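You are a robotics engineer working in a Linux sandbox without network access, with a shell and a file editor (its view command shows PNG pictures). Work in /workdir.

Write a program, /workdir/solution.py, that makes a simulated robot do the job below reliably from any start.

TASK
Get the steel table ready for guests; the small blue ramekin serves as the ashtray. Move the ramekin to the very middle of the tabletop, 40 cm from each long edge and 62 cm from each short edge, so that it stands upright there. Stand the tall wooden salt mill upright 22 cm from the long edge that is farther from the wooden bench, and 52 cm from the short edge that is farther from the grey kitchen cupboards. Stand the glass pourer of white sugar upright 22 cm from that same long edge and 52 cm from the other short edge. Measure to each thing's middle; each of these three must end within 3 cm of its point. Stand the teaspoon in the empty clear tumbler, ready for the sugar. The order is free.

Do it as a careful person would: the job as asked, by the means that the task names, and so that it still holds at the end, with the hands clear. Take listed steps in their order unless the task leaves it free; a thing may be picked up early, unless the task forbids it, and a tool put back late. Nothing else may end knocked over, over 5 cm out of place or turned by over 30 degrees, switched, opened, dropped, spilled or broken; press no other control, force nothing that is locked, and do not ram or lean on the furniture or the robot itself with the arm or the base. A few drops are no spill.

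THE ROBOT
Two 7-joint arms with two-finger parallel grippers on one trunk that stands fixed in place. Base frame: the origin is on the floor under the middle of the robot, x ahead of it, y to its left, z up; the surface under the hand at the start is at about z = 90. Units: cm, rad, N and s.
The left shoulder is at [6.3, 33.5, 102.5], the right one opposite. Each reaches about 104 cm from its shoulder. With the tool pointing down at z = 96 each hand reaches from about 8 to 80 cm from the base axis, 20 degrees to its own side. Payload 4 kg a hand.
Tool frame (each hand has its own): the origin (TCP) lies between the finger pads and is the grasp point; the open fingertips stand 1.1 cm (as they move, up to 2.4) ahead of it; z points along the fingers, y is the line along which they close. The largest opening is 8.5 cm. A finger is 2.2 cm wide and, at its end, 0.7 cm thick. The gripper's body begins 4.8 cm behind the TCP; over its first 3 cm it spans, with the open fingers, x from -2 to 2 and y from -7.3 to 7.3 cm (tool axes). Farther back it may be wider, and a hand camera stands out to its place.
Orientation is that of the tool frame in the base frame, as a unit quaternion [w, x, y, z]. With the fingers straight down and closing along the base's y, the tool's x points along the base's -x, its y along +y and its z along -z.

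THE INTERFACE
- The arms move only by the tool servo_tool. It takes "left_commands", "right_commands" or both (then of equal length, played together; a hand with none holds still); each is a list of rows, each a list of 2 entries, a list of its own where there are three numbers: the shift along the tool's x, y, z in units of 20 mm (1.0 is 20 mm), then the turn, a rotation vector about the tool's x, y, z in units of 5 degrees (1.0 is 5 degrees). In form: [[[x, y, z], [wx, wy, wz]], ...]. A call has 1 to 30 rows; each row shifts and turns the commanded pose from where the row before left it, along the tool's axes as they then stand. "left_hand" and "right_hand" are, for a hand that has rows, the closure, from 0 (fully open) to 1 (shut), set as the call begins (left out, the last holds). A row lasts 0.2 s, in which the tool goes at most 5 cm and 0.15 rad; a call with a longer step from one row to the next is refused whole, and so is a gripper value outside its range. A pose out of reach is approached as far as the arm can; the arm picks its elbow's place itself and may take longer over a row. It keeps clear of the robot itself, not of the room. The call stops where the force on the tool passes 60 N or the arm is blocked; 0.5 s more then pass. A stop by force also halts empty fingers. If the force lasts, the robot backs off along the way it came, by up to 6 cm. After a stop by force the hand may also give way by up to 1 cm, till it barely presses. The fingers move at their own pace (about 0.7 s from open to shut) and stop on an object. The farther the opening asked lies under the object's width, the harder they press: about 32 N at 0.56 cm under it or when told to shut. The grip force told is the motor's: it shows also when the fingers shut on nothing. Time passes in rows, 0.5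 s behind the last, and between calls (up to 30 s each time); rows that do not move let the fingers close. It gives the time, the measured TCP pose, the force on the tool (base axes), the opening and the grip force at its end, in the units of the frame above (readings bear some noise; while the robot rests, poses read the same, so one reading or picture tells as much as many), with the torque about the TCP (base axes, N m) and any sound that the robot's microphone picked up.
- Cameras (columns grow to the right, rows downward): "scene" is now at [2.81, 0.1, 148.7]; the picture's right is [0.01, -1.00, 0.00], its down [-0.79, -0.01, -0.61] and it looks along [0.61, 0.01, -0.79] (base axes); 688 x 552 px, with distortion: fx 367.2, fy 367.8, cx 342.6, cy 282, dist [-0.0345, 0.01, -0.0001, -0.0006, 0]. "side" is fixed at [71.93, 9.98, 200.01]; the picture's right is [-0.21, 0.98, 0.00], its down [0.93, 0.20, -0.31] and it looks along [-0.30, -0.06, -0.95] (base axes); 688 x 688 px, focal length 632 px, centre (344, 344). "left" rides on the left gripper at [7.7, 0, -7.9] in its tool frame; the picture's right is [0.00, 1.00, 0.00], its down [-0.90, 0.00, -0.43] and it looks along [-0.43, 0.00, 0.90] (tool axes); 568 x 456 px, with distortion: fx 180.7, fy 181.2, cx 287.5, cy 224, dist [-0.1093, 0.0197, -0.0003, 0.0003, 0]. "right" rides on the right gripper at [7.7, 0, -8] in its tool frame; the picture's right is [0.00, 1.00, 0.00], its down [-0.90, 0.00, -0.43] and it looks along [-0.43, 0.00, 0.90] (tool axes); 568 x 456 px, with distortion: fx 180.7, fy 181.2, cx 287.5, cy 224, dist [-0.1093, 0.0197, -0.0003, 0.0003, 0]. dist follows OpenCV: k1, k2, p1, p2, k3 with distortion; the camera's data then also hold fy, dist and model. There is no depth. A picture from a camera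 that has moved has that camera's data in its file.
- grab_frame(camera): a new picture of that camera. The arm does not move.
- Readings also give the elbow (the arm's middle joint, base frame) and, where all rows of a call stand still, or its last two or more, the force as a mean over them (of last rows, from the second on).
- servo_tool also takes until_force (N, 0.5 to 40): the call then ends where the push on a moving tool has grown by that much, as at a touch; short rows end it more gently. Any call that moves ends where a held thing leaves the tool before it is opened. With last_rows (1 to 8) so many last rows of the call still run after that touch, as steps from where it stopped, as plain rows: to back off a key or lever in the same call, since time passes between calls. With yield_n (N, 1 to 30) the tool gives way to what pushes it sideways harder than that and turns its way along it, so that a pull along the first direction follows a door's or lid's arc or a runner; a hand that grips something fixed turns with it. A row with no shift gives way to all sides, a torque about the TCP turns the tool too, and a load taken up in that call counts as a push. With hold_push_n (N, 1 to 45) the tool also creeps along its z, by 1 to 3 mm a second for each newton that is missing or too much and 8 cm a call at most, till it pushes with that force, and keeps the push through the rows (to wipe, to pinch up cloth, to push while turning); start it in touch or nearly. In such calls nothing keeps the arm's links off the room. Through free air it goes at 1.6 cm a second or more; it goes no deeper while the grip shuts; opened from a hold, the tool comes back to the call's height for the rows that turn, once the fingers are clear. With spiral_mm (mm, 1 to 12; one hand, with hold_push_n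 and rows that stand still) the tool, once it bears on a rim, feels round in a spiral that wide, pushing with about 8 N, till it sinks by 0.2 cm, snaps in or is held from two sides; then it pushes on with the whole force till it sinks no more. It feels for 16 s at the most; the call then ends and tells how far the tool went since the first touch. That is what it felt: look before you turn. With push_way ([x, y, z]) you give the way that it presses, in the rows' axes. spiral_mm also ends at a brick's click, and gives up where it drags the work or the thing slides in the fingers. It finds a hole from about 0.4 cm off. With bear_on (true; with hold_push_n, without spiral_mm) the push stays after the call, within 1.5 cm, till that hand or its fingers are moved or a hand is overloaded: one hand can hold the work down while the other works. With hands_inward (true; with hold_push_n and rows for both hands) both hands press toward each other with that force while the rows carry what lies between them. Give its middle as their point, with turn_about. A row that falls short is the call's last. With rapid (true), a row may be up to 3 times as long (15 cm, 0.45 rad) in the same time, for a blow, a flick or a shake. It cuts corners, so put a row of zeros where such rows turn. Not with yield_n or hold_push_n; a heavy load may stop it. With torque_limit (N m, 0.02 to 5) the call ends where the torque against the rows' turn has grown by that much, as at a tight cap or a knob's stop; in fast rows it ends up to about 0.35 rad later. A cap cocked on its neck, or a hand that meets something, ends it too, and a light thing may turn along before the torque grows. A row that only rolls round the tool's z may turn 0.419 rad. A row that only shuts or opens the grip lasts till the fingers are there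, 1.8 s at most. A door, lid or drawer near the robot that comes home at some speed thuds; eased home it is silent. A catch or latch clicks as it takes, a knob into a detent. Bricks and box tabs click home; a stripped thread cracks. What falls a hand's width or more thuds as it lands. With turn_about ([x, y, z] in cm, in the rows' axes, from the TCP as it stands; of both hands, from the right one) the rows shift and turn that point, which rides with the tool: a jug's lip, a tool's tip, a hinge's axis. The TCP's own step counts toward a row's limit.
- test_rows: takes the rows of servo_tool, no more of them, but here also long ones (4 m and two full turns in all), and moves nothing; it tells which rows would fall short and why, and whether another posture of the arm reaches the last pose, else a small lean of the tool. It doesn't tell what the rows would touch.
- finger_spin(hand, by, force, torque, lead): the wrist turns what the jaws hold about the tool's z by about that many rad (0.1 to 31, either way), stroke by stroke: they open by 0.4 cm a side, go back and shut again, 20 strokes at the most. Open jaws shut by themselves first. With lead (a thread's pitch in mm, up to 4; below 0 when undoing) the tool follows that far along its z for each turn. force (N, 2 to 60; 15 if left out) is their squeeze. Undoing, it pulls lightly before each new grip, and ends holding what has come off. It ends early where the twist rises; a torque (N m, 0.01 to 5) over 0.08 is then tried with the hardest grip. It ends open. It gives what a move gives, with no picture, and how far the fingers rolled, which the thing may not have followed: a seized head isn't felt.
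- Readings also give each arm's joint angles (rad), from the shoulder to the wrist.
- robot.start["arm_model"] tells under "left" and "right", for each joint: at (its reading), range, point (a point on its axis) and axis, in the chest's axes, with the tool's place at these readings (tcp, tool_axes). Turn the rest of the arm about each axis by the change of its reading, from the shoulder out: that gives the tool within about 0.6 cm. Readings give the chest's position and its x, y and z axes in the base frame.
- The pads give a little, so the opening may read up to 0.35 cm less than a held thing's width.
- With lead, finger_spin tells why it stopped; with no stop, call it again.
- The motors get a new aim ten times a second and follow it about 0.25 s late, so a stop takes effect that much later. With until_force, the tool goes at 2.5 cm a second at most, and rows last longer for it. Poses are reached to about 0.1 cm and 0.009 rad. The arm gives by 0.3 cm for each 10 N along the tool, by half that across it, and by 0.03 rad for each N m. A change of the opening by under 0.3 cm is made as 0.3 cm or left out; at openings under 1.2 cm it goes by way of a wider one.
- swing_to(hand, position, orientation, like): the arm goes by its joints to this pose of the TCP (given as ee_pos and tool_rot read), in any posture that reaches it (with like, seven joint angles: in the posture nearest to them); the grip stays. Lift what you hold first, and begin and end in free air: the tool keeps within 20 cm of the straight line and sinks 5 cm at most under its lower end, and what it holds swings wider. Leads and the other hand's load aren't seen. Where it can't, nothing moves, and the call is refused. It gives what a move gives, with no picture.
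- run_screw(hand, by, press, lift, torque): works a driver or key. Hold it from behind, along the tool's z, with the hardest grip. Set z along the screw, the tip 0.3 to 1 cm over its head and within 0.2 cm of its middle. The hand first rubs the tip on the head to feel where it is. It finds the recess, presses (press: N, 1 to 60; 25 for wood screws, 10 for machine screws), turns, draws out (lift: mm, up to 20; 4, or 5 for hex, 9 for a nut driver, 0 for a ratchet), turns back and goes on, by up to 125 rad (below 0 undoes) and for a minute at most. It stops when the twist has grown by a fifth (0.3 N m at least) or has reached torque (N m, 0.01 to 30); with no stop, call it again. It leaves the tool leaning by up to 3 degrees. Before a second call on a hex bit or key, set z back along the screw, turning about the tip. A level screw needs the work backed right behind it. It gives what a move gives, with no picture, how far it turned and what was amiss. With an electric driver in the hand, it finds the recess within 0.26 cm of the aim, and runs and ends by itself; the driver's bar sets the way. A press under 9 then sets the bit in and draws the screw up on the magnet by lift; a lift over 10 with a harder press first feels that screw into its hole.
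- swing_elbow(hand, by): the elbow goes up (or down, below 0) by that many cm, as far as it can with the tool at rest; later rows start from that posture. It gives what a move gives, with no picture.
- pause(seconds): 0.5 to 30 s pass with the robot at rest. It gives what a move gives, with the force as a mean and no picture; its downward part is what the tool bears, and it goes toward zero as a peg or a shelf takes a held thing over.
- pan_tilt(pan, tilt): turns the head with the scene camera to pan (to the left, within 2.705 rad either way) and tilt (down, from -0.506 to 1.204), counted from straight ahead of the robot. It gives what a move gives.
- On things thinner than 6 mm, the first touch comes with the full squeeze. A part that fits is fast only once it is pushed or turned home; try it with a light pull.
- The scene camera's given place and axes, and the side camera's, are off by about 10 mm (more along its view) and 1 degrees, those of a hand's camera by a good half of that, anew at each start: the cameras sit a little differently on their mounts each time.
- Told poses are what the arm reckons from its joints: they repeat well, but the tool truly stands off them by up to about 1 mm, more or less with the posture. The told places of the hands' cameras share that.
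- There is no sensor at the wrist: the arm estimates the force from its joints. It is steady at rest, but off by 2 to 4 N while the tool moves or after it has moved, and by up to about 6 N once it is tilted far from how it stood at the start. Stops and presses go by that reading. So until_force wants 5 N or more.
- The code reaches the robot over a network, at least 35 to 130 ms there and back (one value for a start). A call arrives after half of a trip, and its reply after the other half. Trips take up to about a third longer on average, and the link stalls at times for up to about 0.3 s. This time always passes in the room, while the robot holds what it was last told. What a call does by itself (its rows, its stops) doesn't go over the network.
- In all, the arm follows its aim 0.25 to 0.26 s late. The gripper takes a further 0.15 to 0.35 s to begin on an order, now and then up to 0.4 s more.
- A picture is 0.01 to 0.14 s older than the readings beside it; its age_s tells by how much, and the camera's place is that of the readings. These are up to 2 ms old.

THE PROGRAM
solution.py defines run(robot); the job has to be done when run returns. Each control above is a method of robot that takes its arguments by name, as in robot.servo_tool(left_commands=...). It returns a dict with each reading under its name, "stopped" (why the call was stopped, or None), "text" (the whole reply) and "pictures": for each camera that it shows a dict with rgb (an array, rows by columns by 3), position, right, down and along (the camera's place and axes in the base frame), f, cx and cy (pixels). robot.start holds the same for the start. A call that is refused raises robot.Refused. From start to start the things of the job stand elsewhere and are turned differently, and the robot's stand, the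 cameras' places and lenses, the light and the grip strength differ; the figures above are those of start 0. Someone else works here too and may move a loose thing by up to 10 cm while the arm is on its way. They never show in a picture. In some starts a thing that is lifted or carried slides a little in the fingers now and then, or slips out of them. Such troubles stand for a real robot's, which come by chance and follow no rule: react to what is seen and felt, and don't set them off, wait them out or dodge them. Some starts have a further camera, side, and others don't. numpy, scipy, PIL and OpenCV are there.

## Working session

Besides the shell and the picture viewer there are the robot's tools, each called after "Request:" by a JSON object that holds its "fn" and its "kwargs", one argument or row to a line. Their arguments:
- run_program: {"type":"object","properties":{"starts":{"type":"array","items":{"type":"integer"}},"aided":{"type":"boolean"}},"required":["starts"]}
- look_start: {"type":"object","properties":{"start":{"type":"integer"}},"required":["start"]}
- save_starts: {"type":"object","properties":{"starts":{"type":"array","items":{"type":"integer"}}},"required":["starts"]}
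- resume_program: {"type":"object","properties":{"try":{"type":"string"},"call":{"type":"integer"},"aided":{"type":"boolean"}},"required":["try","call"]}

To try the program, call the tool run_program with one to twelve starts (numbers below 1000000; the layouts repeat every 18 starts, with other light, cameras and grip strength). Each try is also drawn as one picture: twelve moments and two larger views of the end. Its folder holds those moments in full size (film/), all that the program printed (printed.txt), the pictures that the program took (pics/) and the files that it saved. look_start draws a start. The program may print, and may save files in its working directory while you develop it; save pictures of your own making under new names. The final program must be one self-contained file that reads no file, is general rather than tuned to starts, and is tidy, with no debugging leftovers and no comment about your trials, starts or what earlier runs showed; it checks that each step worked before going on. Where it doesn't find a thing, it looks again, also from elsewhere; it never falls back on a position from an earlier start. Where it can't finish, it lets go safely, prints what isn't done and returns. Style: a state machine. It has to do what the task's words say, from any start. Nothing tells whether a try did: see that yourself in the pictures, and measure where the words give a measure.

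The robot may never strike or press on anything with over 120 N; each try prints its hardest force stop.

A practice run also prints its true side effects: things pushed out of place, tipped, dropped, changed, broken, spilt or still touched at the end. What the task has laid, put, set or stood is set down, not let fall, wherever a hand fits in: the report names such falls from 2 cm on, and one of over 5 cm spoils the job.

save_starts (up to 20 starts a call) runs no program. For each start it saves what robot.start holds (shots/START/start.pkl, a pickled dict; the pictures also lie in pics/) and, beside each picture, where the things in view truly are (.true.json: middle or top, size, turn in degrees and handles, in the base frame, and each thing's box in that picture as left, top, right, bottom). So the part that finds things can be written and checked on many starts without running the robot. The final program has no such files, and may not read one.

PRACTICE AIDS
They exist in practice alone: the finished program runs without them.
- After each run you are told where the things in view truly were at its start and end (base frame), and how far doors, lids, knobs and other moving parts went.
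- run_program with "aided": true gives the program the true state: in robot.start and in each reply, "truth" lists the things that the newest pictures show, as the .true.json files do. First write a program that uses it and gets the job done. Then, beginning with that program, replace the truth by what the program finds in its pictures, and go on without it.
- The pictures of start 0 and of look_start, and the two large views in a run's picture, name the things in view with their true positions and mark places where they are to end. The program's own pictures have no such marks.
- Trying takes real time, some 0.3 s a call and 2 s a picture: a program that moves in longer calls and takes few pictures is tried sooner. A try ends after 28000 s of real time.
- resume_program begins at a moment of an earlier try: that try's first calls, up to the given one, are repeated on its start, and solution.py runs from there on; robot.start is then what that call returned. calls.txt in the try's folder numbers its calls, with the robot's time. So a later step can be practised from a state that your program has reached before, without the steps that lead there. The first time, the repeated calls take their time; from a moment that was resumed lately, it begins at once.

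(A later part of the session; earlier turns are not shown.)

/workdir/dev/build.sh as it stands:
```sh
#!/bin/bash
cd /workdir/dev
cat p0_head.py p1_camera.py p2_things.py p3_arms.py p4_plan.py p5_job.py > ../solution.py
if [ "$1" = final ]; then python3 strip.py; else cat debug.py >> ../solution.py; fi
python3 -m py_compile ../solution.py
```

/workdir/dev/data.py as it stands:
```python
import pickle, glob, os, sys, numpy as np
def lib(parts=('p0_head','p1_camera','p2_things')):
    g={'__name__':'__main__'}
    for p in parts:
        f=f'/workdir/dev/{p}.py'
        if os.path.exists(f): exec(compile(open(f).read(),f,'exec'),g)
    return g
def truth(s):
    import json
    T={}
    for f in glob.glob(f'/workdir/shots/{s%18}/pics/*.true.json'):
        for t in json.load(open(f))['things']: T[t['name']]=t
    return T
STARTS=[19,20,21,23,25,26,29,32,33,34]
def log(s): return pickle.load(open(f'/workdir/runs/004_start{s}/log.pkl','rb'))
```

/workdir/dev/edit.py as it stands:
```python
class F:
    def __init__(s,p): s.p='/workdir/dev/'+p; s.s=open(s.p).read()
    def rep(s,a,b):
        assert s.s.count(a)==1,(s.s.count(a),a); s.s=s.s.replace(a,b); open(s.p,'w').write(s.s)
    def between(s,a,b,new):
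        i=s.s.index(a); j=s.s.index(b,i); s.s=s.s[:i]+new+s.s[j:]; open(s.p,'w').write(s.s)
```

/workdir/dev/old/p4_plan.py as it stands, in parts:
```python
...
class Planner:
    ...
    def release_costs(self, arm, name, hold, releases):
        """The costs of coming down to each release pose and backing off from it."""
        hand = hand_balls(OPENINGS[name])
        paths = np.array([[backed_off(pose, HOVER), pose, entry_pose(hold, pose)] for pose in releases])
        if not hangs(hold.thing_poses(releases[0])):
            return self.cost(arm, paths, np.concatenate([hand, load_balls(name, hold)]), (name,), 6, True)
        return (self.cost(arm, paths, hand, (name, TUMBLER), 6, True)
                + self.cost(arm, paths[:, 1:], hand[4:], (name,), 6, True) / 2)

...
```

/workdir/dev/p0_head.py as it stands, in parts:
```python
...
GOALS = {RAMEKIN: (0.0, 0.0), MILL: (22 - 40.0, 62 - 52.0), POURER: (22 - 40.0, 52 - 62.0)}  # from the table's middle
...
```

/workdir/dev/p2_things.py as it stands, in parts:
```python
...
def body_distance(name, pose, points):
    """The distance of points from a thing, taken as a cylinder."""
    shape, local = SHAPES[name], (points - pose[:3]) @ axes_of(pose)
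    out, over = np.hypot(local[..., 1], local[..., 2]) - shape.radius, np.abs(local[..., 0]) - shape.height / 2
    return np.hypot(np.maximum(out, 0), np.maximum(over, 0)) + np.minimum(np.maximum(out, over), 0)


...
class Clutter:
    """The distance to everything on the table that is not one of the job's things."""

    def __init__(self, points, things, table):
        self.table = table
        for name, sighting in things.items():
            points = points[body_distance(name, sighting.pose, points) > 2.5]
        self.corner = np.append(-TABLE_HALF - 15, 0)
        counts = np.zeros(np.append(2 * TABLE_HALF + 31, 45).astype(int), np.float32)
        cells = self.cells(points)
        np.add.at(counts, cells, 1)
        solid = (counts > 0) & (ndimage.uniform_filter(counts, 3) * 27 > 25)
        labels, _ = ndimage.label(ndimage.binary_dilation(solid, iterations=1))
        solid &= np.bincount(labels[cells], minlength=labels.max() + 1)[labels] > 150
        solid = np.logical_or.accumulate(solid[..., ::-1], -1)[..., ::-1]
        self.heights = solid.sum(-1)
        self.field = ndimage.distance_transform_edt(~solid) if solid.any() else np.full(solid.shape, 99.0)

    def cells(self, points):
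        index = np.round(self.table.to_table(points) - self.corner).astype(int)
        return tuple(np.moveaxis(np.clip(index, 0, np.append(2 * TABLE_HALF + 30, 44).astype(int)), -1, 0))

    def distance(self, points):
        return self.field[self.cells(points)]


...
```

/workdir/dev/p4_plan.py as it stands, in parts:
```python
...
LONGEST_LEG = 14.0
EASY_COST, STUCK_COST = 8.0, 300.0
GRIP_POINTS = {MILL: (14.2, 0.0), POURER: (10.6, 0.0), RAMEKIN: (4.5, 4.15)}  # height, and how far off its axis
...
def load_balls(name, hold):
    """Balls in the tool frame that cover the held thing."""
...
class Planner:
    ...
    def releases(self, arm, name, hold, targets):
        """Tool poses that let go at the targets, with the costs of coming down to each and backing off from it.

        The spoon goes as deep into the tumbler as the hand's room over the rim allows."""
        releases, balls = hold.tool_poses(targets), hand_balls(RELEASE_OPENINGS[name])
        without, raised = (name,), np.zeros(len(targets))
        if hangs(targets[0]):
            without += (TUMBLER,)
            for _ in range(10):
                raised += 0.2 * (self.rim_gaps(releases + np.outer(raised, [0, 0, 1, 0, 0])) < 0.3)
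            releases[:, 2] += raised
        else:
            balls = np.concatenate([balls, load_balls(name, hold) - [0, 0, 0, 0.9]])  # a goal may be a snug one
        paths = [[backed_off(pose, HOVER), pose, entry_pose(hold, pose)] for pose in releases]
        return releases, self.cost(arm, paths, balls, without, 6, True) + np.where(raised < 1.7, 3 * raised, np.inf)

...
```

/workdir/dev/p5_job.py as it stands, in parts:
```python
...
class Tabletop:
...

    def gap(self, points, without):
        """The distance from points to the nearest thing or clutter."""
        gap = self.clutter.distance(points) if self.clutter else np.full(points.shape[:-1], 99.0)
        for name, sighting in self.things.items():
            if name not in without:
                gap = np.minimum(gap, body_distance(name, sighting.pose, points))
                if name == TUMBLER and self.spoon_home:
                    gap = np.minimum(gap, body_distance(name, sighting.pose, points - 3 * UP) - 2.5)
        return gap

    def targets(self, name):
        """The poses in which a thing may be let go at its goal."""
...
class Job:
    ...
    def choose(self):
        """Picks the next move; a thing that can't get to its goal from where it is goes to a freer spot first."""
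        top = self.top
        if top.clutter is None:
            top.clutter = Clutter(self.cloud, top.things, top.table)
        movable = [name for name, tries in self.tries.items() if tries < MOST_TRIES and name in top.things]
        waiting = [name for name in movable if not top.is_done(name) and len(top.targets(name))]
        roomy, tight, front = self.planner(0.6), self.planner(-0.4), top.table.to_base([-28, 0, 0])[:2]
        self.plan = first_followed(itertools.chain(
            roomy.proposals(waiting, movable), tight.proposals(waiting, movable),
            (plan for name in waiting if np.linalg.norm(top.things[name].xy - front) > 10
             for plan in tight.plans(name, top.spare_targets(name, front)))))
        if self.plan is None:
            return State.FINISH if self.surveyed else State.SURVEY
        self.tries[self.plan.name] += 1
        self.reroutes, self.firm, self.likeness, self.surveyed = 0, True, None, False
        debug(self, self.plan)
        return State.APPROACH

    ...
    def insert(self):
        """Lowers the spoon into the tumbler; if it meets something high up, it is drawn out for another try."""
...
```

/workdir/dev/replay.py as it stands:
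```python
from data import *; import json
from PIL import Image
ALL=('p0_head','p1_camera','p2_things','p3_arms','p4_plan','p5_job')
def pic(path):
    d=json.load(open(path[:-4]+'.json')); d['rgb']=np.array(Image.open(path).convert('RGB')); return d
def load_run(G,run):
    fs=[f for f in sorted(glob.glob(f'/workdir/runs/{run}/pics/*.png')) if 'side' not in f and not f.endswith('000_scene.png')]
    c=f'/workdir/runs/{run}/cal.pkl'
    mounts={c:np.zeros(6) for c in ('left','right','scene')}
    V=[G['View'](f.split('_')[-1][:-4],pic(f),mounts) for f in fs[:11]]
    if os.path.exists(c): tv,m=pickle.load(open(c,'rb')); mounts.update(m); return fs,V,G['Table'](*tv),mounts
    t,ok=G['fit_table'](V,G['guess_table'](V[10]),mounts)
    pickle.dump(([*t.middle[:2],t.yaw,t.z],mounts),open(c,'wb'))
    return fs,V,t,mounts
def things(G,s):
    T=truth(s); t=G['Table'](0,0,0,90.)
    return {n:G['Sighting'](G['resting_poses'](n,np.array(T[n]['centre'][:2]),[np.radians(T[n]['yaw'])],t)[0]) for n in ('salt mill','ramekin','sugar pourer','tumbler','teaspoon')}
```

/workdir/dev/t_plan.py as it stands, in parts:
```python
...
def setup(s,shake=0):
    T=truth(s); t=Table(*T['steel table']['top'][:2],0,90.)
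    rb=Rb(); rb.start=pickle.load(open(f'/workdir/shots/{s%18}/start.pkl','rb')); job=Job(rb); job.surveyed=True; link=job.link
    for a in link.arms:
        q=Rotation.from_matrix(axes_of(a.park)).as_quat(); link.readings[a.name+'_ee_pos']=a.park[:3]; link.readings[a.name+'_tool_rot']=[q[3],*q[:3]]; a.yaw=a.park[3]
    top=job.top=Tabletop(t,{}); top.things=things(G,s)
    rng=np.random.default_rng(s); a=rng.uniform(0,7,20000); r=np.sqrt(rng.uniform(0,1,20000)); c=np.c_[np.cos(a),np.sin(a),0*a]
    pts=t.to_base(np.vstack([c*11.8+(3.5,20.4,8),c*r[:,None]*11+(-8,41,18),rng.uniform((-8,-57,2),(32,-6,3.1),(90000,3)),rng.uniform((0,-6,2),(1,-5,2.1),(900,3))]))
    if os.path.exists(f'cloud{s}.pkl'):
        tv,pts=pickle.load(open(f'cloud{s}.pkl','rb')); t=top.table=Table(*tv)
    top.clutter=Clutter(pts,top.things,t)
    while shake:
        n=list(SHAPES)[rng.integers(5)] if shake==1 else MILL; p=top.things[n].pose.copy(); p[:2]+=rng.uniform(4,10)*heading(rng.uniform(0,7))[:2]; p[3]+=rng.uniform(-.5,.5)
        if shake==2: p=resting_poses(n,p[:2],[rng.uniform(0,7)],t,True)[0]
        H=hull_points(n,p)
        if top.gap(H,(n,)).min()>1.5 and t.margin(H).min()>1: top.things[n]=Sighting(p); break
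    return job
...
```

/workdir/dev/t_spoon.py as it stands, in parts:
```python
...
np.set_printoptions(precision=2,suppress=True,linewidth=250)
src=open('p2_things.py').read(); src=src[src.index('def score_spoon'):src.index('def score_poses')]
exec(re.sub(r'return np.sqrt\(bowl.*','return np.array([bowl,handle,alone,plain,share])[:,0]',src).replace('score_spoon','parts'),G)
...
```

View /tmp/a.png

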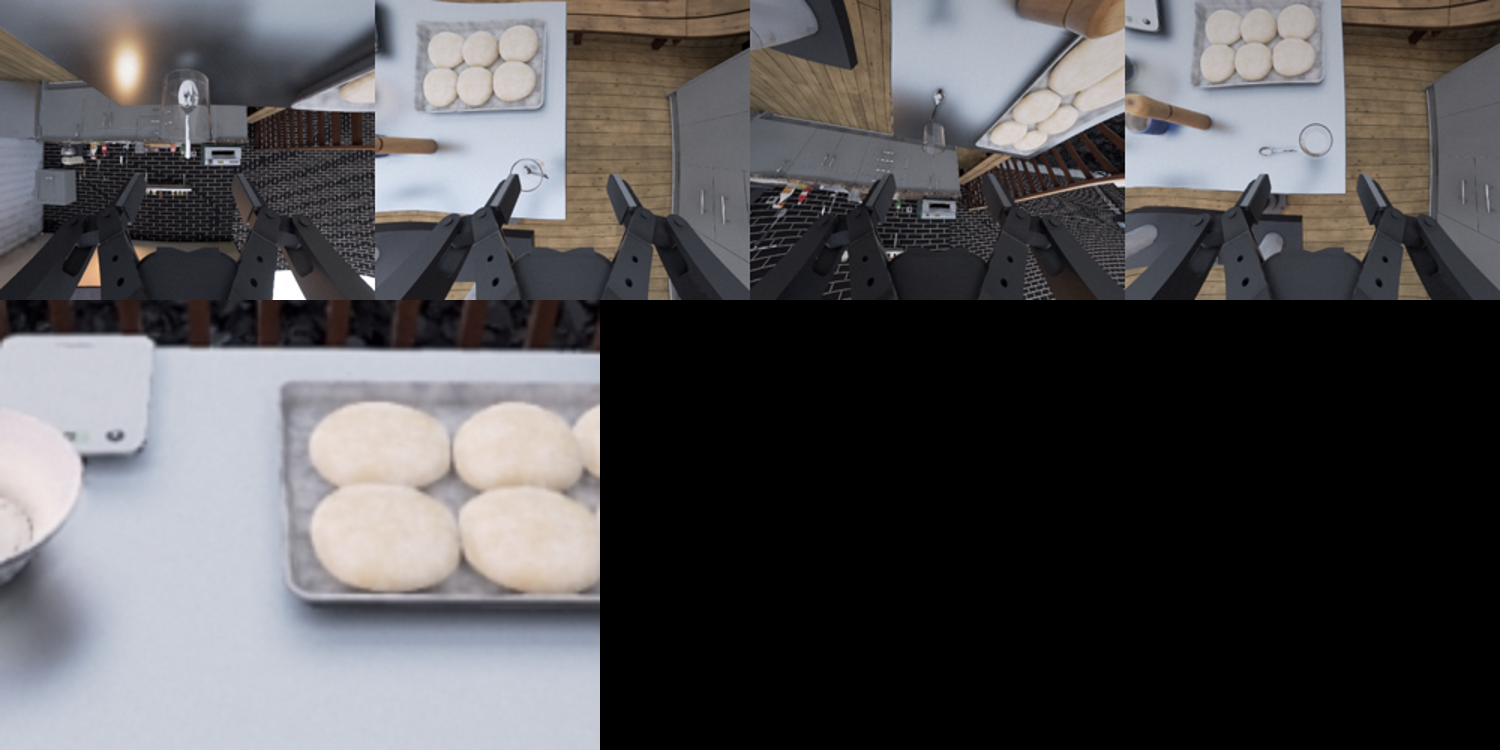

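```bash
cat > /tmp/cl.py <<'E'
import sys; sys.path.insert(0,'/workdir/dev'); import os; os.chdir('/workdir/dev')
from t_plan import *
ims=[]
for s in range(36,60):
    job=setup(s); c=job.top.clutter
    H=c.heights[55-22:55+23,77-22:77+23][::-1,::-1]
    im=cv2.applyColorMap(np.clip(H*25,0,255).astype(np.uint8),cv2.COLORMAP_VIRIDIS); im=cv2.resize(im,None,fx=6,fy=6,interpolation=cv2.INTER_NEAREST)
    cv2.circle(im,(135,135),27,(0,0,255),1); cv2.putText(im,str(s),(5,260),0,0.6,(255,255,255),1); ims.append(im)
cv2.imwrite('/tmp/a.png',np.vstack([np.hstack(ims[i:i+6]) for i in range(0,24,6)]))
E
python3 /tmp/cl.py; cd /workdir/dev; python3 -c "
from data import *
for s in (0,1,13): 
  T=truth(s); print([ (k,v.get('centre'),v.get('size'),v.get('yaw')) for k,v in T.items() if 'tray' in k or 'table' in k or 'bowl' in k])"
```

```text
[('steel table', None, [120.0, 76.0], -90.0)]
[('steel table', None, [120.0, 76.0], -90.0), ('flour bowl', [68.5, 25.4, 94.0], [23.7, 23.7, 7.9], -90.0)]
[('steel table', None, [120.0, 76.0], -90.0)]
```

View /tmp/a.png

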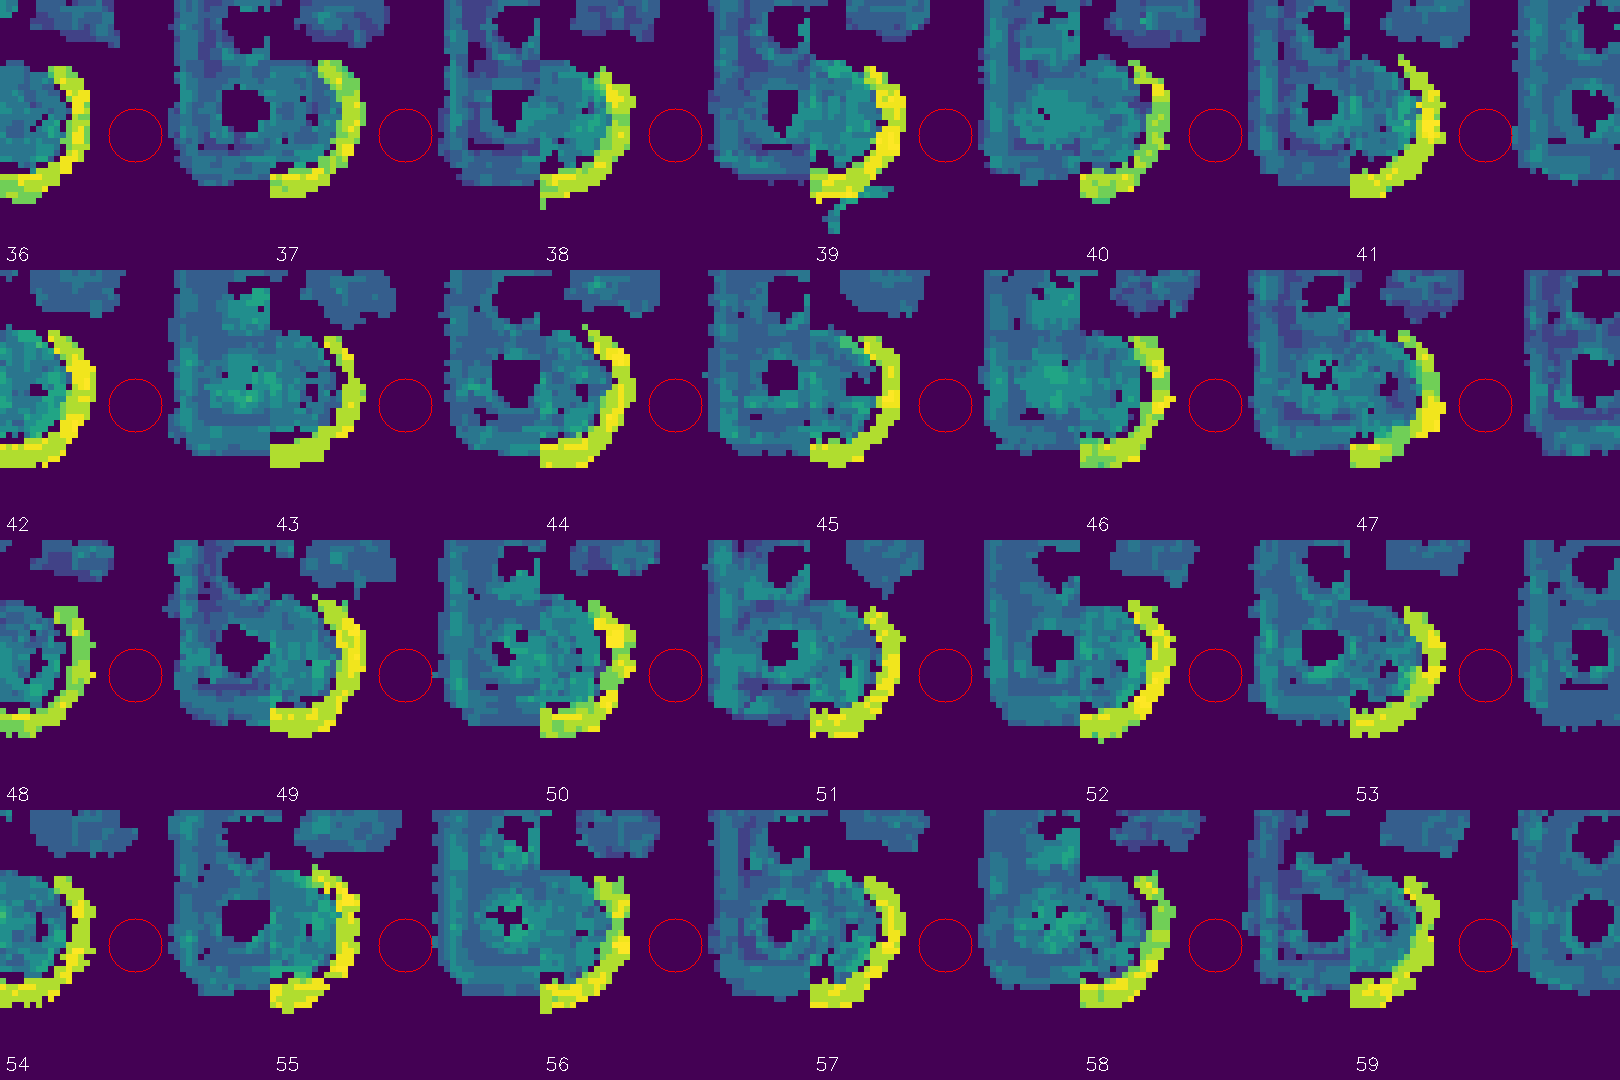

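```bash
cd /workdir/dev && (timeout 560 python3 t_plan.py "range(36,48)" > /tmp/p1.txt & timeout 560 python3 t_plan.py "range(48,60)" > /tmp/p2.txt; wait); cat /tmp/p1.txt /tmp/p2.txt
```

```text
36 tea r10/1 up19 c10 | ram r28/1 up3 c12 | sal r20/1 up3 c0 | sug l20/1 up3 c1  4
37 tea r10/1 up19 c11 | ram l12/-1 up3 c12 | sal r20/1 up3 c0 | sug l36/1 up3 c7  4
38 tea r10/1 up19 c9 | ram r28/1 up3 c9 | sal r20/1 up3 c1 | sug l28/1 up3 c3  4
39 ram r20/1 up4 c23 | sal l28/1 up4 c6 | tea r0/-1 up19 c14 | sug r20/1 up4 c1  6
40 tea r10/1 up19 c9 | ram l20/-1 up3 c19 | sal l20/1 up3 c2 | sug l20/1 up3 c1  4
41 sug l20/1 up3 c7 | tea r10/1 up19 c11 | sal l28/1 up3 c1 | ram l36/1 up3 c47  71
42 tea r10/1 up19 c10 | ram r20/1 up3 c11 | sal r20/1 up3 c0 | sug l20/1 up3 c5  5
43 tea r10/1 up19 c12 | ram r20/-1 up3 c7 | sal r20/1 up3 c0 | sug r20/1 up3 c2  5
44 tea r10/1 up19 c11 | ram r20/1 up3 c16 | sal l20/1 up3 c8 | sug l20/1 up3 c1  24
45 tea r10/1 up19 c10 | ram r12/1 up3 c11 | sal r20/1 up3 c0 | sug l20/1 up3 c1  5
46 tea r10/1 up19 c10 | ram r28/1 up3 c13 | sal l20/1 up3 c1 | sug l20/1 up3 c3  5
47 tea r10/1 up19 c15 | ram r20/1 up3 c9 | sal l20/1 up3 c1 | sug r20/1 up3 c1  5
48 sal r20/1 up3 c0 | tea r10/1 up19 c11 | ram r20/1 up3 c18 | sug l20/1 up3 c4  27
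49 tea r10/1 up19 c11 | ram r28/1 up7 c30 | sal l20/1 up3 c0 | sug r28/1 up3 c1  24
50 tea r0/-1 up19 c12 | ram r20/1 up3 c14 | sal r20/1 up3 c0 | sug l20/1 up3 c9  20
51 tea r10/1 up19 c10 | ram r28/1 up3 c8 | sal r20/1 up3 c5 | sug l28/1 up3 c5  5
52 ram r20/1 up3 c9 | sal r20/1 up3 c8 | tea r0/1 up19 c11 | sug l20/1 up3 c1  15
53 tea r0/1 up19 c11 | ram r28/1 up3 c16 | sal r28/1 up3 c2 | sug l20/1 up3 c18  22
54 tea r10/1 up19 c10 | ram r20/1 up3 c13 | sal r20/1 up3 c0 | sug l20/1 up3 c1  5
55 tea r10/1 up19 c11 | ram l12/-1 up7 c26 | sal r20/1 up4 c0 | sug l36/1 up4 c7  7
56 tea r10/1 up19 c9 | ram r28/1 up3 c15 | sal r20/1 up3 c0 | sug l28/1 up3 c3  5
57 ram r20/1 up3 c18 | sal r20/1 up3 c6 | tea r0/-1 up19 c14 | sug r20/1 up3 c1  8
58 tea r10/1 up19 c9 | ram l20/1 up3 c18 | sal l20/1 up3 c1 | sug l20/1 up3 c1  5
59 sug l20/1 up3 c7 | tea r10/1 up19 c11 | ram l28/-1 up7 c26 | sal l28/1 up3 c1  32
```

```bash
cd /workdir/dev && python3 - <<'E'
from edit import F
f=F('p2_things.py')
f.rep('''    """The distance to everything on the table that is not one of the job's things."""

    def __init__(self, points, things, table):
        self.table = table
        for name, sighting in things.items():
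            points = points[body_distance(name, sighting.pose, points) > 2.5]
''','''    """The distance to everything on the table, except for the job's things at the given poses."""

    def __init__(self, points, named_poses, table):
        self.table = table
        for name, pose in named_poses:
            points = points[body_distance(name, pose, points) > 2.5]
''')
f=F('p4_plan.py')
f.rep("load_balls(name, hold) - [0, 0, 0, 0.9]])  # a goal may be a snug one","load_balls(name, hold)])")
f.rep("EASY_COST, STUCK_COST = 8.0, 300.0","EASY_COST, STUCK_COST = 9.0, 300.0")
f=F('p5_job.py')
f.rep('''            top.clutter = Clutter(self.cloud, top.things, top.table)
''','''            top.map_clutter(self.cloud)
''')
f.rep('''    def gap(self, points, without):
''','''    def map_clutter(self, cloud):
        """Takes for clutter whatever rises from the table away from the job's things and their goals."""
        named_poses = [(name, sighting.pose) for name, sighting in self.things.items()]
        self.clutter = Clutter(cloud, named_poses + [(name, self.targets(name)[0]) for name in GOALS], self.table)

    def gap(self, points, without):
''')
f=F('t_plan.py')
f.rep("top.clutter=Clutter(pts,top.things,t)","top.map_clutter(pts)")
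E
(timeout 560 python3 t_plan.py "range(36,48)" > /tmp/p1.txt & timeout 560 python3 t_plan.py "range(48,60)" > /tmp/p2.txt; wait); cat /tmp/p1.txt /tmp/p2.txt
```

```text
36 tea r10/1 up19 c10 | ram r20/1 up3 c11 | sal r20/1 up3 c0 | sug l20/1 up3 c1  5
37 tea r10/1 up19 c11 | ram l12/1 up3 c14 | sal r20/1 up3 c0 | sug l36/1 up3 c7  5
38 tea r10/1 up19 c9 | ram r28/1 up3 c13 | sal r20/1 up3 c1 | sug l28/1 up3 c3  5
39 ram r28/1 up4 c25 | sal l28/1 up4 c6 | tea r0/-1 up19 c14 | sug r20/1 up4 c1  8
40 tea r10/1 up19 c9 | ram r20/1 up3 c15 | sal l20/1 up3 c2 | sug l20/1 up3 c1  5
41 sug l20/1 up3 c7 | tea r10/1 up19 c11 | ram l28/1 up3 c23 | sal l28/1 up3 c1  34
42 tea r10/1 up19 c10 | ram r20/1 up3 c16 | sal r20/1 up3 c0 | sug l20/1 up3 c5  5
43 tea r10/1 up19 c12 | ram r20/1 up3 c8 | sal r20/1 up3 c0 | sug r20/1 up3 c2  5
44 tea r10/1 up19 c11 | ram l12/1 up3 c14 | sal l20/1 up3 c8 | sug l20/1 up3 c1  5
45 tea r10/1 up19 c10 | ram r12/1 up3 c16 | sal r20/1 up3 c0 | sug l20/1 up3 c1  5
46 tea r10/1 up19 c10 | ram r20/1 up3 c15 | sal l20/1 up3 c1 | sug l20/1 up3 c3  4
47 tea r10/1 up19 c15 | ram r12/1 up3 c13 | sal l20/1 up3 c1 | sug r20/1 up3 c1  5
48 tea r0/1 up22 c15 | ram r28/1 up3 c21 | sal r20/1 up3 c0 | sug l20/1 up3 c4  24
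49 tea r10/1 up19 c11 | ram r20/1 up3 c15 | sal l20/1 up3 c0 | sug r28/1 up3 c1  5
50 tea r0/-1 up19 c12 | ram r20/1 up3 c15 | sal r20/1 up3 c0 | sug l20/1 up3 c9  20
51 tea r10/1 up19 c10 | ram r28/1 up3 c12 | sal r20/1 up3 c5 | sug l28/1 up3 c5  5
52 ram r20/1 up3 c12 | sal r20/1 up3 c8 | tea r0/1 up19 c11 | sug l20/1 up3 c1  15
53 tea r0/1 up19 c11 | ram r28/1 up3 c17 | sal r20/1 up3 c3 | sug l20/1 up3 c18  26
54 tea r10/1 up19 c10 | ram r20/1 up3 c14 | sal r20/1 up3 c0 | sug l20/1 up3 c1  5
55 tea r10/1 up19 c11 | ram l12/-1 up4 c14 | sal r20/1 up4 c0 | sug l36/1 up4 c7  5
56 tea r10/1 up19 c9 | ram r28/1 up3 c13 | sal r20/1 up3 c0 | sug l28/1 up3 c3  4
57 ram r20/1 up3 c16 | sal r20/1 up3 c6 | tea r0/-1 up19 c14 | sug r20/1 up3 c1  8
58 tea r10/1 up19 c9 | ram l20/1 up3 c12 | sal l20/1 up3 c1 | sug l20/1 up3 c1  5
59 sug l20/1 up3 c7 | tea r10/1 up19 c11 | ram l28/1 up3 c17 | sal l28/1 up3 c1  30
```

```bash
cd /workdir/dev && ./build.sh && (nohup python3 t_plan.py "range(36,60)" 1 > /tmp/p1.txt 2>&1 &) ; sleep 1; echo ok
```

```text
ok
```

Request:
{"fn": "run_program", "kwargs": {
  "starts": [60,61,62,63,64,65,66,67,68,69,70,71]
}}

```text
start 60: the program ran to its end; ended at 319 s after 225 calls; force stops 0; side effects: none; picture: runs/010_start60/film.png
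truly, at the start (base frame, cm): ramekin middle [35.8, 22.6, 92.3], turned 101.0 degrees; steel table top [70.0, 0.0, 90.0], turned -90.0 degrees; salt mill middle [36.0, -31.7, 99.0], turned 42.0 degrees; sugar pourer middle [49.6, 20.0, 96.7], turned -178.0 degrees; teaspoon middle [35.8, 7.6, 90.7], turned -51.0 degrees; tumbler middle [56.7, -41.6, 94.6], turned -14.0 degrees; basil sprig middle [61.2, 36.3, 99.7], turned -111.0 degrees; basil sprig middle [57.0, 42.6, 98.9], turned -85.0 degrees
truly, at the end (base frame, cm): ramekin middle [70.4, 0.6, 92.3], turned 108.0 degrees; steel table top [70.0, 0.0, 90.0], turned -90.0 degrees; salt mill middle [52.1, 10.0, 99.0], turned 44.0 degrees; sugar pourer middle [51.9, -9.9, 96.7], turned -147.0 degrees; teaspoon middle [57.4, -40.5, 96.8], turned -141.0 degrees; tumbler middle [56.7, -41.6, 94.6], turned -14.0 degrees; basil sprig middle [60.3, 45.4, 99.9], turned -103.0 degrees; basil sprig middle [57.0, 42.6, 98.9], turned -85.0 degrees
truly, parts that move: kitchen scale tare button slides from 0 (shut) to 2 (open) mm: -0 at the start, -0 to -0 on the way, -0 at the end
The teaspoon slipped out of the fingers.
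The table is ready.

start 61: the program ran to its end; ended at 354 s after 264 calls; force stops 0; side effects: none; picture: runs/010_start61/film.png
truly, at the start (base frame, cm): ramekin middle [46.0, 7.8, 92.3], turned 9.0 degrees; steel table top [65.0, -5.0, 90.0], turned -90.0 degrees; salt mill middle [43.9, -22.5, 99.0], turned -48.0 degrees; sugar pourer middle [35.4, 30.0, 96.7], turned 107.0 degrees; teaspoon middle [41.2, -3.6, 90.7], turned 0.0 degrees; tumbler middle [29.8, -33.6, 94.6], turned 167.0 degrees; basil sprig middle [56.2, 31.3, 99.7], turned -111.0 degrees; basil sprig middle [52.0, 37.6, 98.9], turned -85.0 degrees; basil sprig middle [62.7, 34.4, 98.6], turned -92.0 degrees; basil sprig middle [55.3, 40.4, 99.9], turned -103.0 degrees; serving spoon middle [68.1, 19.9, 95.5], turned -87.0 degrees; flour bowl middle [68.5, 15.4, 94.0], turned -90.0 degrees; wide glass middle [57.5, 36.6, 95.0], turned -90.0 degrees
truly, at the end (base frame, cm): ramekin middle [65.6, -4.3, 92.3], turned 35.0 degrees; steel table top [65.0, -5.0, 90.0], turned -90.0 degrees; salt mill middle [47.2, 5.4, 99.0], turned -48.0 degrees; sugar pourer middle [47.2, -14.5, 96.7], turned 106.0 degrees; teaspoon middle [30.3, -34.8, 96.7], turned 103.0 degrees; tumbler middle [29.8, -33.6, 94.6], turned 167.0 degrees; basil sprig middle [55.3, 40.4, 99.9], turned -103.0 degrees; basil sprig middle [52.0, 37.6, 98.9], turned -85.0 degrees
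truly, parts that move: kitchen scale tare button slides from 0 (shut) to 2 (open) mm: -0 at the start, -0 to -0 on the way, -0 at the end
The table is ready.

start 62: the program ran to its end; ended at 235 s after 169 calls; force stops 0; side effects: none; picture: runs/010_start62/film.png
truly, at the start (base frame, cm): ramekin middle [41.5, 24.6, 92.3], turned 129.0 degrees; steel table top [65.0, 5.0, 90.0], turned -90.0 degrees; salt mill middle [30.0, -20.7, 99.0], turned 74.0 degrees; sugar pourer middle [32.9, 37.9, 96.7], turned 141.0 degrees; teaspoon middle [48.5, 6.4, 90.7], turned -1.0 degrees; tumbler middle [34.0, -31.2, 94.6], turned -168.0 degrees; basil sprig middle [56.2, 41.3, 99.7], turned -111.0 degrees; basil sprig middle [52.0, 47.6, 98.9], turned -85.0 degrees; dough ball middle [70.0, -13.0, 91.7]; flour bowl middle [68.5, 25.4, 94.0], turned -90.0 degrees; serving spoon middle [68.1, 29.9, 95.5], turned -87.0 degrees; basil sprig middle [62.7, 44.4, 98.6], turned -92.0 degrees
truly, at the end (base frame, cm): ramekin middle [65.1, 4.9, 92.3], turned 125.0 degrees; steel table top [65.0, 5.0, 90.0], turned -90.0 degrees; salt mill middle [47.1, 14.9, 99.0], turned 74.0 degrees; sugar pourer middle [47.2, -4.9, 96.7], turned 141.0 degrees; teaspoon middle [34.6, -30.0, 96.7], turned -106.0 degrees; tumbler middle [34.0, -31.2, 94.6], turned -168.0 degrees; basil sprig middle [55.3, 50.4, 99.9], turned -103.0 degrees; basil sprig middle [52.0, 47.6, 98.9], turned -85.0 degrees; basil sprig middle [56.2, 41.3, 99.7], turned -111.0 degrees; basil sprig middle [62.3, 49.3, 99.5], turned -92.0 degrees
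truly, parts that move: kitchen scale tare button slides from 0 (shut) to 2 (open) mm: -0 at the start, -0 to -0 on the way, -0 at the end
The table is ready.

start 63: the program ran to its end; ended at 331 s after 228 calls; force stops 0; side effects: none; picture: runs/010_start63/film.png
truly, at the start (base frame, cm): ramekin middle [39.6, 18.1, 92.3], turned -26.0 degrees; steel table top [70.0, -5.0, 90.0], turned -90.0 degrees; salt mill middle [53.5, -14.7, 99.0], turned -67.0 degrees; sugar pourer middle [41.7, 32.1, 96.7], turned -177.0 degrees; teaspoon middle [35.2, -1.3, 90.7], turned 38.0 degrees; tumbler middle [40.7, -44.4, 94.6], turned -75.0 degrees; basil sprig middle [61.2, 31.3, 99.7], turned -111.0 degrees; basil sprig middle [57.0, 37.6, 98.9], turned -85.0 degrees; basil sprig middle [60.3, 40.4, 99.9], turned -103.0 degrees; basil sprig middle [67.7, 34.4, 98.6], turned -92.0 degrees; wide glass middle [62.5, 36.6, 95.0], turned -90.0 degrees; serving spoon middle [73.1, 19.9, 95.5], turned -87.0 degrees; dough ball middle [75.0, -23.0, 91.7]
truly, at the end (base frame, cm): ramekin middle [70.4, -4.3, 92.3], turned -33.0 degrees; steel table top [70.0, -5.0, 90.0], turned -90.0 degrees; salt mill middle [52.2, 5.3, 99.0], turned -67.0 degrees; sugar pourer middle [52.2, -14.7, 96.7], turned -177.0 degrees; teaspoon middle [40.6, -45.7, 96.7], turned 85.0 degrees; tumbler middle [40.7, -44.4, 94.6], turned -75.0 degrees; basil sprig middle [60.3, 40.4, 99.9], turned -103.0 degrees; basil sprig middle [57.0, 37.6, 98.9], turned -85.0 degrees
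truly, parts that move: kitchen scale tare button slides from 0 (shut) to 2 (open) mm: -0 at the start, -0 to -0 on the way, -0 at the end
The table is ready.

start 64: the program ran to its end; ended at 241 s after 170 calls; force stops 0; side effects: none; picture: runs/010_start64/film.png
truly, at the start (base frame, cm): ramekin middle [50.7, 17.9, 92.3], turned -146.0 degrees; steel table top [70.0, 0.0, 90.0], turned -90.0 degrees; salt mill middle [33.1, -8.6, 99.0], turned -158.0 degrees; sugar pourer middle [46.3, 39.1, 96.7], turned 161.0 degrees; teaspoon middle [47.7, 0.4, 90.7], turned 159.0 degrees; tumbler middle [52.1, -45.9, 94.6], turned 19.0 degrees; basil sprig middle [61.2, 36.3, 99.7], turned -111.0 degrees; basil sprig middle [57.0, 42.6, 98.9], turned -85.0 degrees
truly, at the end (base frame, cm): ramekin middle [70.7, 0.6, 92.3], turned -137.0 degrees; steel table top [70.0, 0.0, 90.0], turned -90.0 degrees; salt mill middle [52.5, 10.2, 99.0], turned -159.0 degrees; sugar pourer middle [52.5, -9.8, 96.7], turned 161.0 degrees; teaspoon middle [52.8, -47.0, 96.8], turned 103.0 degrees; tumbler middle [52.1, -45.9, 94.6], turned 19.0 degrees; basil sprig middle [60.3, 45.4, 99.9], turned -103.0 degrees; basil sprig middle [57.0, 42.6, 98.9], turned -85.0 degrees
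truly, parts that move: kitchen scale tare button slides from 0 (shut) to 2 (open) mm: -0 at the start, -0 to -0 on the way, -0 at the end
The table is ready.

start 65: the program ran to its end; ended at 344 s after 261 calls; force stops 0; side effects: none; picture: runs/010_start65/film.png
truly, at the start (base frame, cm): ramekin middle [37.9, 11.3, 92.3], turned 113.0 degrees; steel table top [65.0, -5.0, 90.0], turned -90.0 degrees; salt mill middle [37.9, -17.2, 99.0], turned 9.0 degrees; sugar pourer middle [32.6, 26.8, 96.7], turned -89.0 degrees; teaspoon middle [27.2, -3.7, 90.7], turned 94.0 degrees; tumbler middle [35.4, -44.4, 94.6], turned -109.0 degrees; basil sprig middle [56.2, 31.3, 99.7], turned -111.0 degrees; basil sprig middle [52.0, 37.6, 98.9], turned -85.0 degrees; basil sprig middle [55.3, 40.4, 99.9], turned -103.0 degrees; basil sprig middle [62.7, 34.4, 98.6], turned -92.0 degrees; serving spoon middle [68.1, 19.9, 95.5], turned -87.0 degrees; wide glass middle [57.5, 36.6, 95.0], turned -90.0 degrees; flour bowl middle [68.5, 15.4, 94.0], turned -90.0 degrees; basil sprig middle [62.3, 39.3, 99.5], turned -92.0 degrees
truly, at the end (base frame, cm): ramekin middle [65.4, -4.5, 92.3], turned 111.0 degrees; steel table top [65.0, -5.0, 90.0], turned -90.0 degrees; salt mill middle [47.2, 5.4, 99.0], turned -1.0 degrees; sugar pourer middle [47.2, -14.6, 96.7], turned -58.0 degrees; teaspoon middle [33.9, -47.4, 97.8], turned 61.0 degrees; tumbler middle [35.3, -44.6, 94.6], turned -110.0 degrees; basil sprig middle [55.3, 40.4, 99.9], turned -103.0 degrees; basil sprig middle [52.0, 37.6, 98.9], turned -85.0 degrees
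truly, parts that move: kitchen scale tare button slides from 0 (shut) to 2 (open) mm: -0 at the start, -0 to -0 on the way, -0 at the end
The salt mill slipped out of the fingers.
The table is ready.

start 66: the program ran to its end; ended at 267 s after 183 calls; force stops 0; side effects: none; picture: runs/010_start66/film.png
truly, at the start (base frame, cm): ramekin middle [37.2, 30.6, 92.3], turned -165.0 degrees; steel table top [70.0, 0.0, 90.0], turned -90.0 degrees; salt mill middle [43.8, -4.2, 99.0], turned 101.0 degrees; sugar pourer middle [48.7, 20.9, 96.7], turned -92.0 degrees; teaspoon middle [35.6, 8.8, 90.7], turned 166.0 degrees; tumbler middle [46.9, -41.9, 94.6], turned 167.0 degrees; basil sprig middle [61.2, 36.3, 99.7], turned -111.0 degrees; basil sprig middle [57.0, 42.6, 98.9], turned -85.0 degrees; basil sprig middle [60.3, 45.4, 99.9], turned -103.0 degrees
truly, at the end (base frame, cm): ramekin middle [70.0, 0.5, 92.3], turned -159.0 degrees; steel table top [70.0, 0.0, 90.0], turned -90.0 degrees; salt mill middle [52.1, 10.1, 99.0], turned 101.0 degrees; sugar pourer middle [52.4, -10.1, 96.7], turned -92.0 degrees; teaspoon middle [47.4, -43.1, 96.7], turned 117.0 degrees; tumbler middle [46.9, -41.9, 94.6], turned 167.0 degrees; basil sprig middle [60.3, 45.4, 99.9], turned -103.0 degrees; basil sprig middle [57.0, 42.6, 98.9], turned -85.0 degrees
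truly, parts that move: kitchen scale tare button slides from 0 (shut) to 2 (open) mm: -0 at the start, -0 to -0 on the way, -0 at the end
The table is ready.

start 67: the program ran to its end; ended at 305 s after 220 calls; force stops 0; side effects: none; picture: runs/010_start67/film.png
truly, at the start (base frame, cm): ramekin middle [39.8, 18.1, 92.3], turned -142.0 degrees; steel table top [70.0, 5.0, 90.0], turned -90.0 degrees; salt mill middle [37.2, -24.2, 99.0], turned 6.0 degrees; sugar pourer middle [33.1, 34.5, 96.7], turned -172.0 degrees; teaspoon middle [37.1, 1.9, 90.7], turned 47.0 degrees; tumbler middle [47.6, -48.0, 94.6], turned 36.0 degrees; basil sprig middle [61.2, 41.3, 99.7], turned -111.0 degrees; basil sprig middle [57.0, 47.6, 98.9], turned -85.0 degrees
truly, at the end (base frame, cm): ramekin middle [70.4, 5.8, 92.3], turned -135.0 degrees; steel table top [70.0, 5.0, 90.0], turned -90.0 degrees; salt mill middle [52.1, 15.3, 99.0], turned 6.0 degrees; sugar pourer middle [52.1, -4.9, 96.7], turned -169.0 degrees; teaspoon middle [47.4, -49.3, 96.7], turned 78.0 degrees; tumbler middle [47.6, -48.0, 94.6], turned 36.0 degrees; basil sprig middle [57.0, 47.6, 98.9], turned -85.0 degrees; basil sprig middle [60.3, 50.4, 99.9], turned -103.0 degrees
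truly, parts that move: kitchen scale tare button slides from 0 (shut) to 2 (open) mm: -0 at the start, -0 to -0 on the way, -0 at the end
The table is ready.

start 68: the program ran to its end; ended at 282 s after 183 calls; force stops 0; side effects: none; picture: runs/010_start68/film.png
truly, at the start (base frame, cm): ramekin middle [36.3, 25.9, 92.3], turned 140.0 degrees; steel table top [70.0, 0.0, 90.0], turned -90.0 degrees; salt mill middle [51.9, -9.3, 99.0], turned 29.0 degrees; sugar pourer middle [53.0, 22.0, 96.7], turned -105.0 degrees; teaspoon middle [37.2, 8.3, 90.7], turned -142.0 degrees; tumbler middle [52.5, -48.8, 94.6], turned -93.0 degrees; basil sprig middle [61.2, 36.3, 99.7], turned -111.0 degrees; basil sprig middle [57.0, 42.6, 98.9], turned -85.0 degrees; basil sprig middle [60.3, 45.4, 99.9], turned -103.0 degrees
truly, at the end (base frame, cm): ramekin middle [70.5, -0.3, 92.3], turned 133.0 degrees; steel table top [70.0, 0.0, 90.0], turned -90.0 degrees; salt mill middle [52.3, 10.2, 99.0], turned 29.0 degrees; sugar pourer middle [52.4, -9.8, 96.7], turned -105.0 degrees; teaspoon middle [53.5, -48.0, 96.7], turned -132.0 degrees; tumbler middle [52.5, -48.8, 94.6], turned -93.0 degrees; basil sprig middle [60.3, 45.4, 99.9], turned -103.0 degrees; basil sprig middle [57.0, 42.6, 98.9], turned -85.0 degrees
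truly, parts that move: kitchen scale tare button slides from 0 (shut) to 2 (open) mm: -0 at the start, -0 to -0 on the way, -0 at the end
The table is ready.

start 69: the program ran to its end; ended at 254 s after 169 calls; force stops 0; side effects: none; picture: runs/010_start69/film.png
truly, at the start (base frame, cm): ramekin middle [40.5, 31.6, 92.3], turned -50.0 degrees; steel table top [75.0, -5.0, 90.0], turned -90.0 degrees; salt mill middle [43.8, -38.1, 99.0], turned 22.0 degrees; sugar pourer middle [55.6, 16.0, 96.7], turned 29.0 degrees; teaspoon middle [44.7, 10.4, 90.7], turned 82.0 degrees; tumbler middle [55.9, -37.7, 94.6], turned 47.0 degrees; basil sprig middle [66.2, 31.3, 99.7], turned -111.0 degrees; basil sprig middle [62.0, 37.6, 98.9], turned -85.0 degrees
truly, at the end (base frame, cm): ramekin middle [75.2, -4.5, 92.3], turned -43.0 degrees; steel table top [75.0, -5.0, 90.0], turned -90.0 degrees; salt mill middle [57.1, 4.8, 99.0], turned 22.0 degrees; sugar pourer middle [57.3, -14.9, 96.7], turned 29.0 degrees; teaspoon middle [56.2, -39.3, 96.7], turned 91.0 degrees; tumbler middle [56.1, -38.0, 94.6], turned 50.0 degrees
truly, parts that move: kitchen scale tare button slides from 0 (shut) to 2 (open) mm: -0 at the start, -0 to -0 on the way, -0 at the end
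The table is ready.

start 70: the program ran to its end; ended at 341 s after 243 calls; force stops 0; side effects: none; picture: runs/010_start70/film.png
truly, at the start (base frame, cm): ramekin middle [54.3, 10.6, 92.3], turned 179.0 degrees; steel table top [70.0, 0.0, 90.0], turned -90.0 degrees; salt mill middle [35.5, -33.9, 99.0], turned 177.0 degrees; sugar pourer middle [40.0, 37.3, 96.7], turned -24.0 degrees; teaspoon middle [45.1, -1.2, 90.7], turned 166.0 degrees; tumbler middle [45.8, -32.4, 94.6], turned -156.0 degrees; basil sprig middle [61.2, 36.3, 99.7], turned -111.0 degrees; basil sprig middle [57.0, 42.6, 98.9], turned -85.0 degrees; dough ball middle [74.3, -31.3, 91.8]; dough ball middle [75.0, -18.0, 91.7]
truly, at the end (base frame, cm): ramekin middle [70.3, -0.3, 92.3], turned 172.0 degrees; steel table top [70.0, 0.0, 90.0], turned -90.0 degrees; salt mill middle [52.0, 10.0, 99.0], turned -150.0 degrees; sugar pourer middle [52.1, -10.0, 96.7], turned -23.0 degrees; teaspoon middle [47.1, -31.4, 96.8], turned -134.0 degrees; tumbler middle [46.2, -32.2, 94.6], turned -159.0 degrees; basil sprig middle [60.3, 45.4, 99.9], turned -103.0 degrees; basil sprig middle [57.0, 42.6, 98.9], turned -85.0 degrees
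truly, parts that move: kitchen scale tare button slides from 0 (shut) to 2 (open) mm: -0 at the start, -0 to -0 on the way, -0 at the end
The table is ready.

start 71: the program ran to its end; ended at 377 s after 231 calls; force stops 0; side effects: none; picture: runs/010_start71/film.png
truly, at the start (base frame, cm): ramekin middle [42.6, 27.3, 92.3], turned 112.0 degrees; steel table top [75.0, 0.0, 90.0], turned -90.0 degrees; salt mill middle [57.9, -11.3, 99.0], turned -9.0 degrees; sugar pourer middle [59.7, 19.1, 96.7], turned -156.0 degrees; teaspoon middle [44.6, 12.9, 90.7], turned -54.0 degrees; tumbler middle [60.4, -49.3, 94.6], turned -2.0 degrees; basil sprig middle [66.2, 36.3, 99.7], turned -111.0 degrees; basil sprig middle [62.0, 42.6, 98.9], turned -85.0 degrees
truly, at the end (base frame, cm): ramekin middle [75.3, 1.1, 92.3], turned 126.0 degrees; steel table top [75.0, 0.0, 90.0], turned -90.0 degrees; salt mill middle [57.1, 10.1, 99.0], turned -9.0 degrees; sugar pourer middle [57.1, -10.0, 96.7], turned -154.0 degrees; teaspoon middle [60.7, -48.0, 96.7], turned -114.0 degrees; tumbler middle [60.4, -49.3, 94.6], turned -2.0 degrees
truly, parts that move: kitchen scale tare button slides from 0 (shut) to 2 (open) mm: -0 at the start, -0 to -0 on the way, -0 at the end
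The teaspoon slipped out of the fingers.
The table is ready.
```

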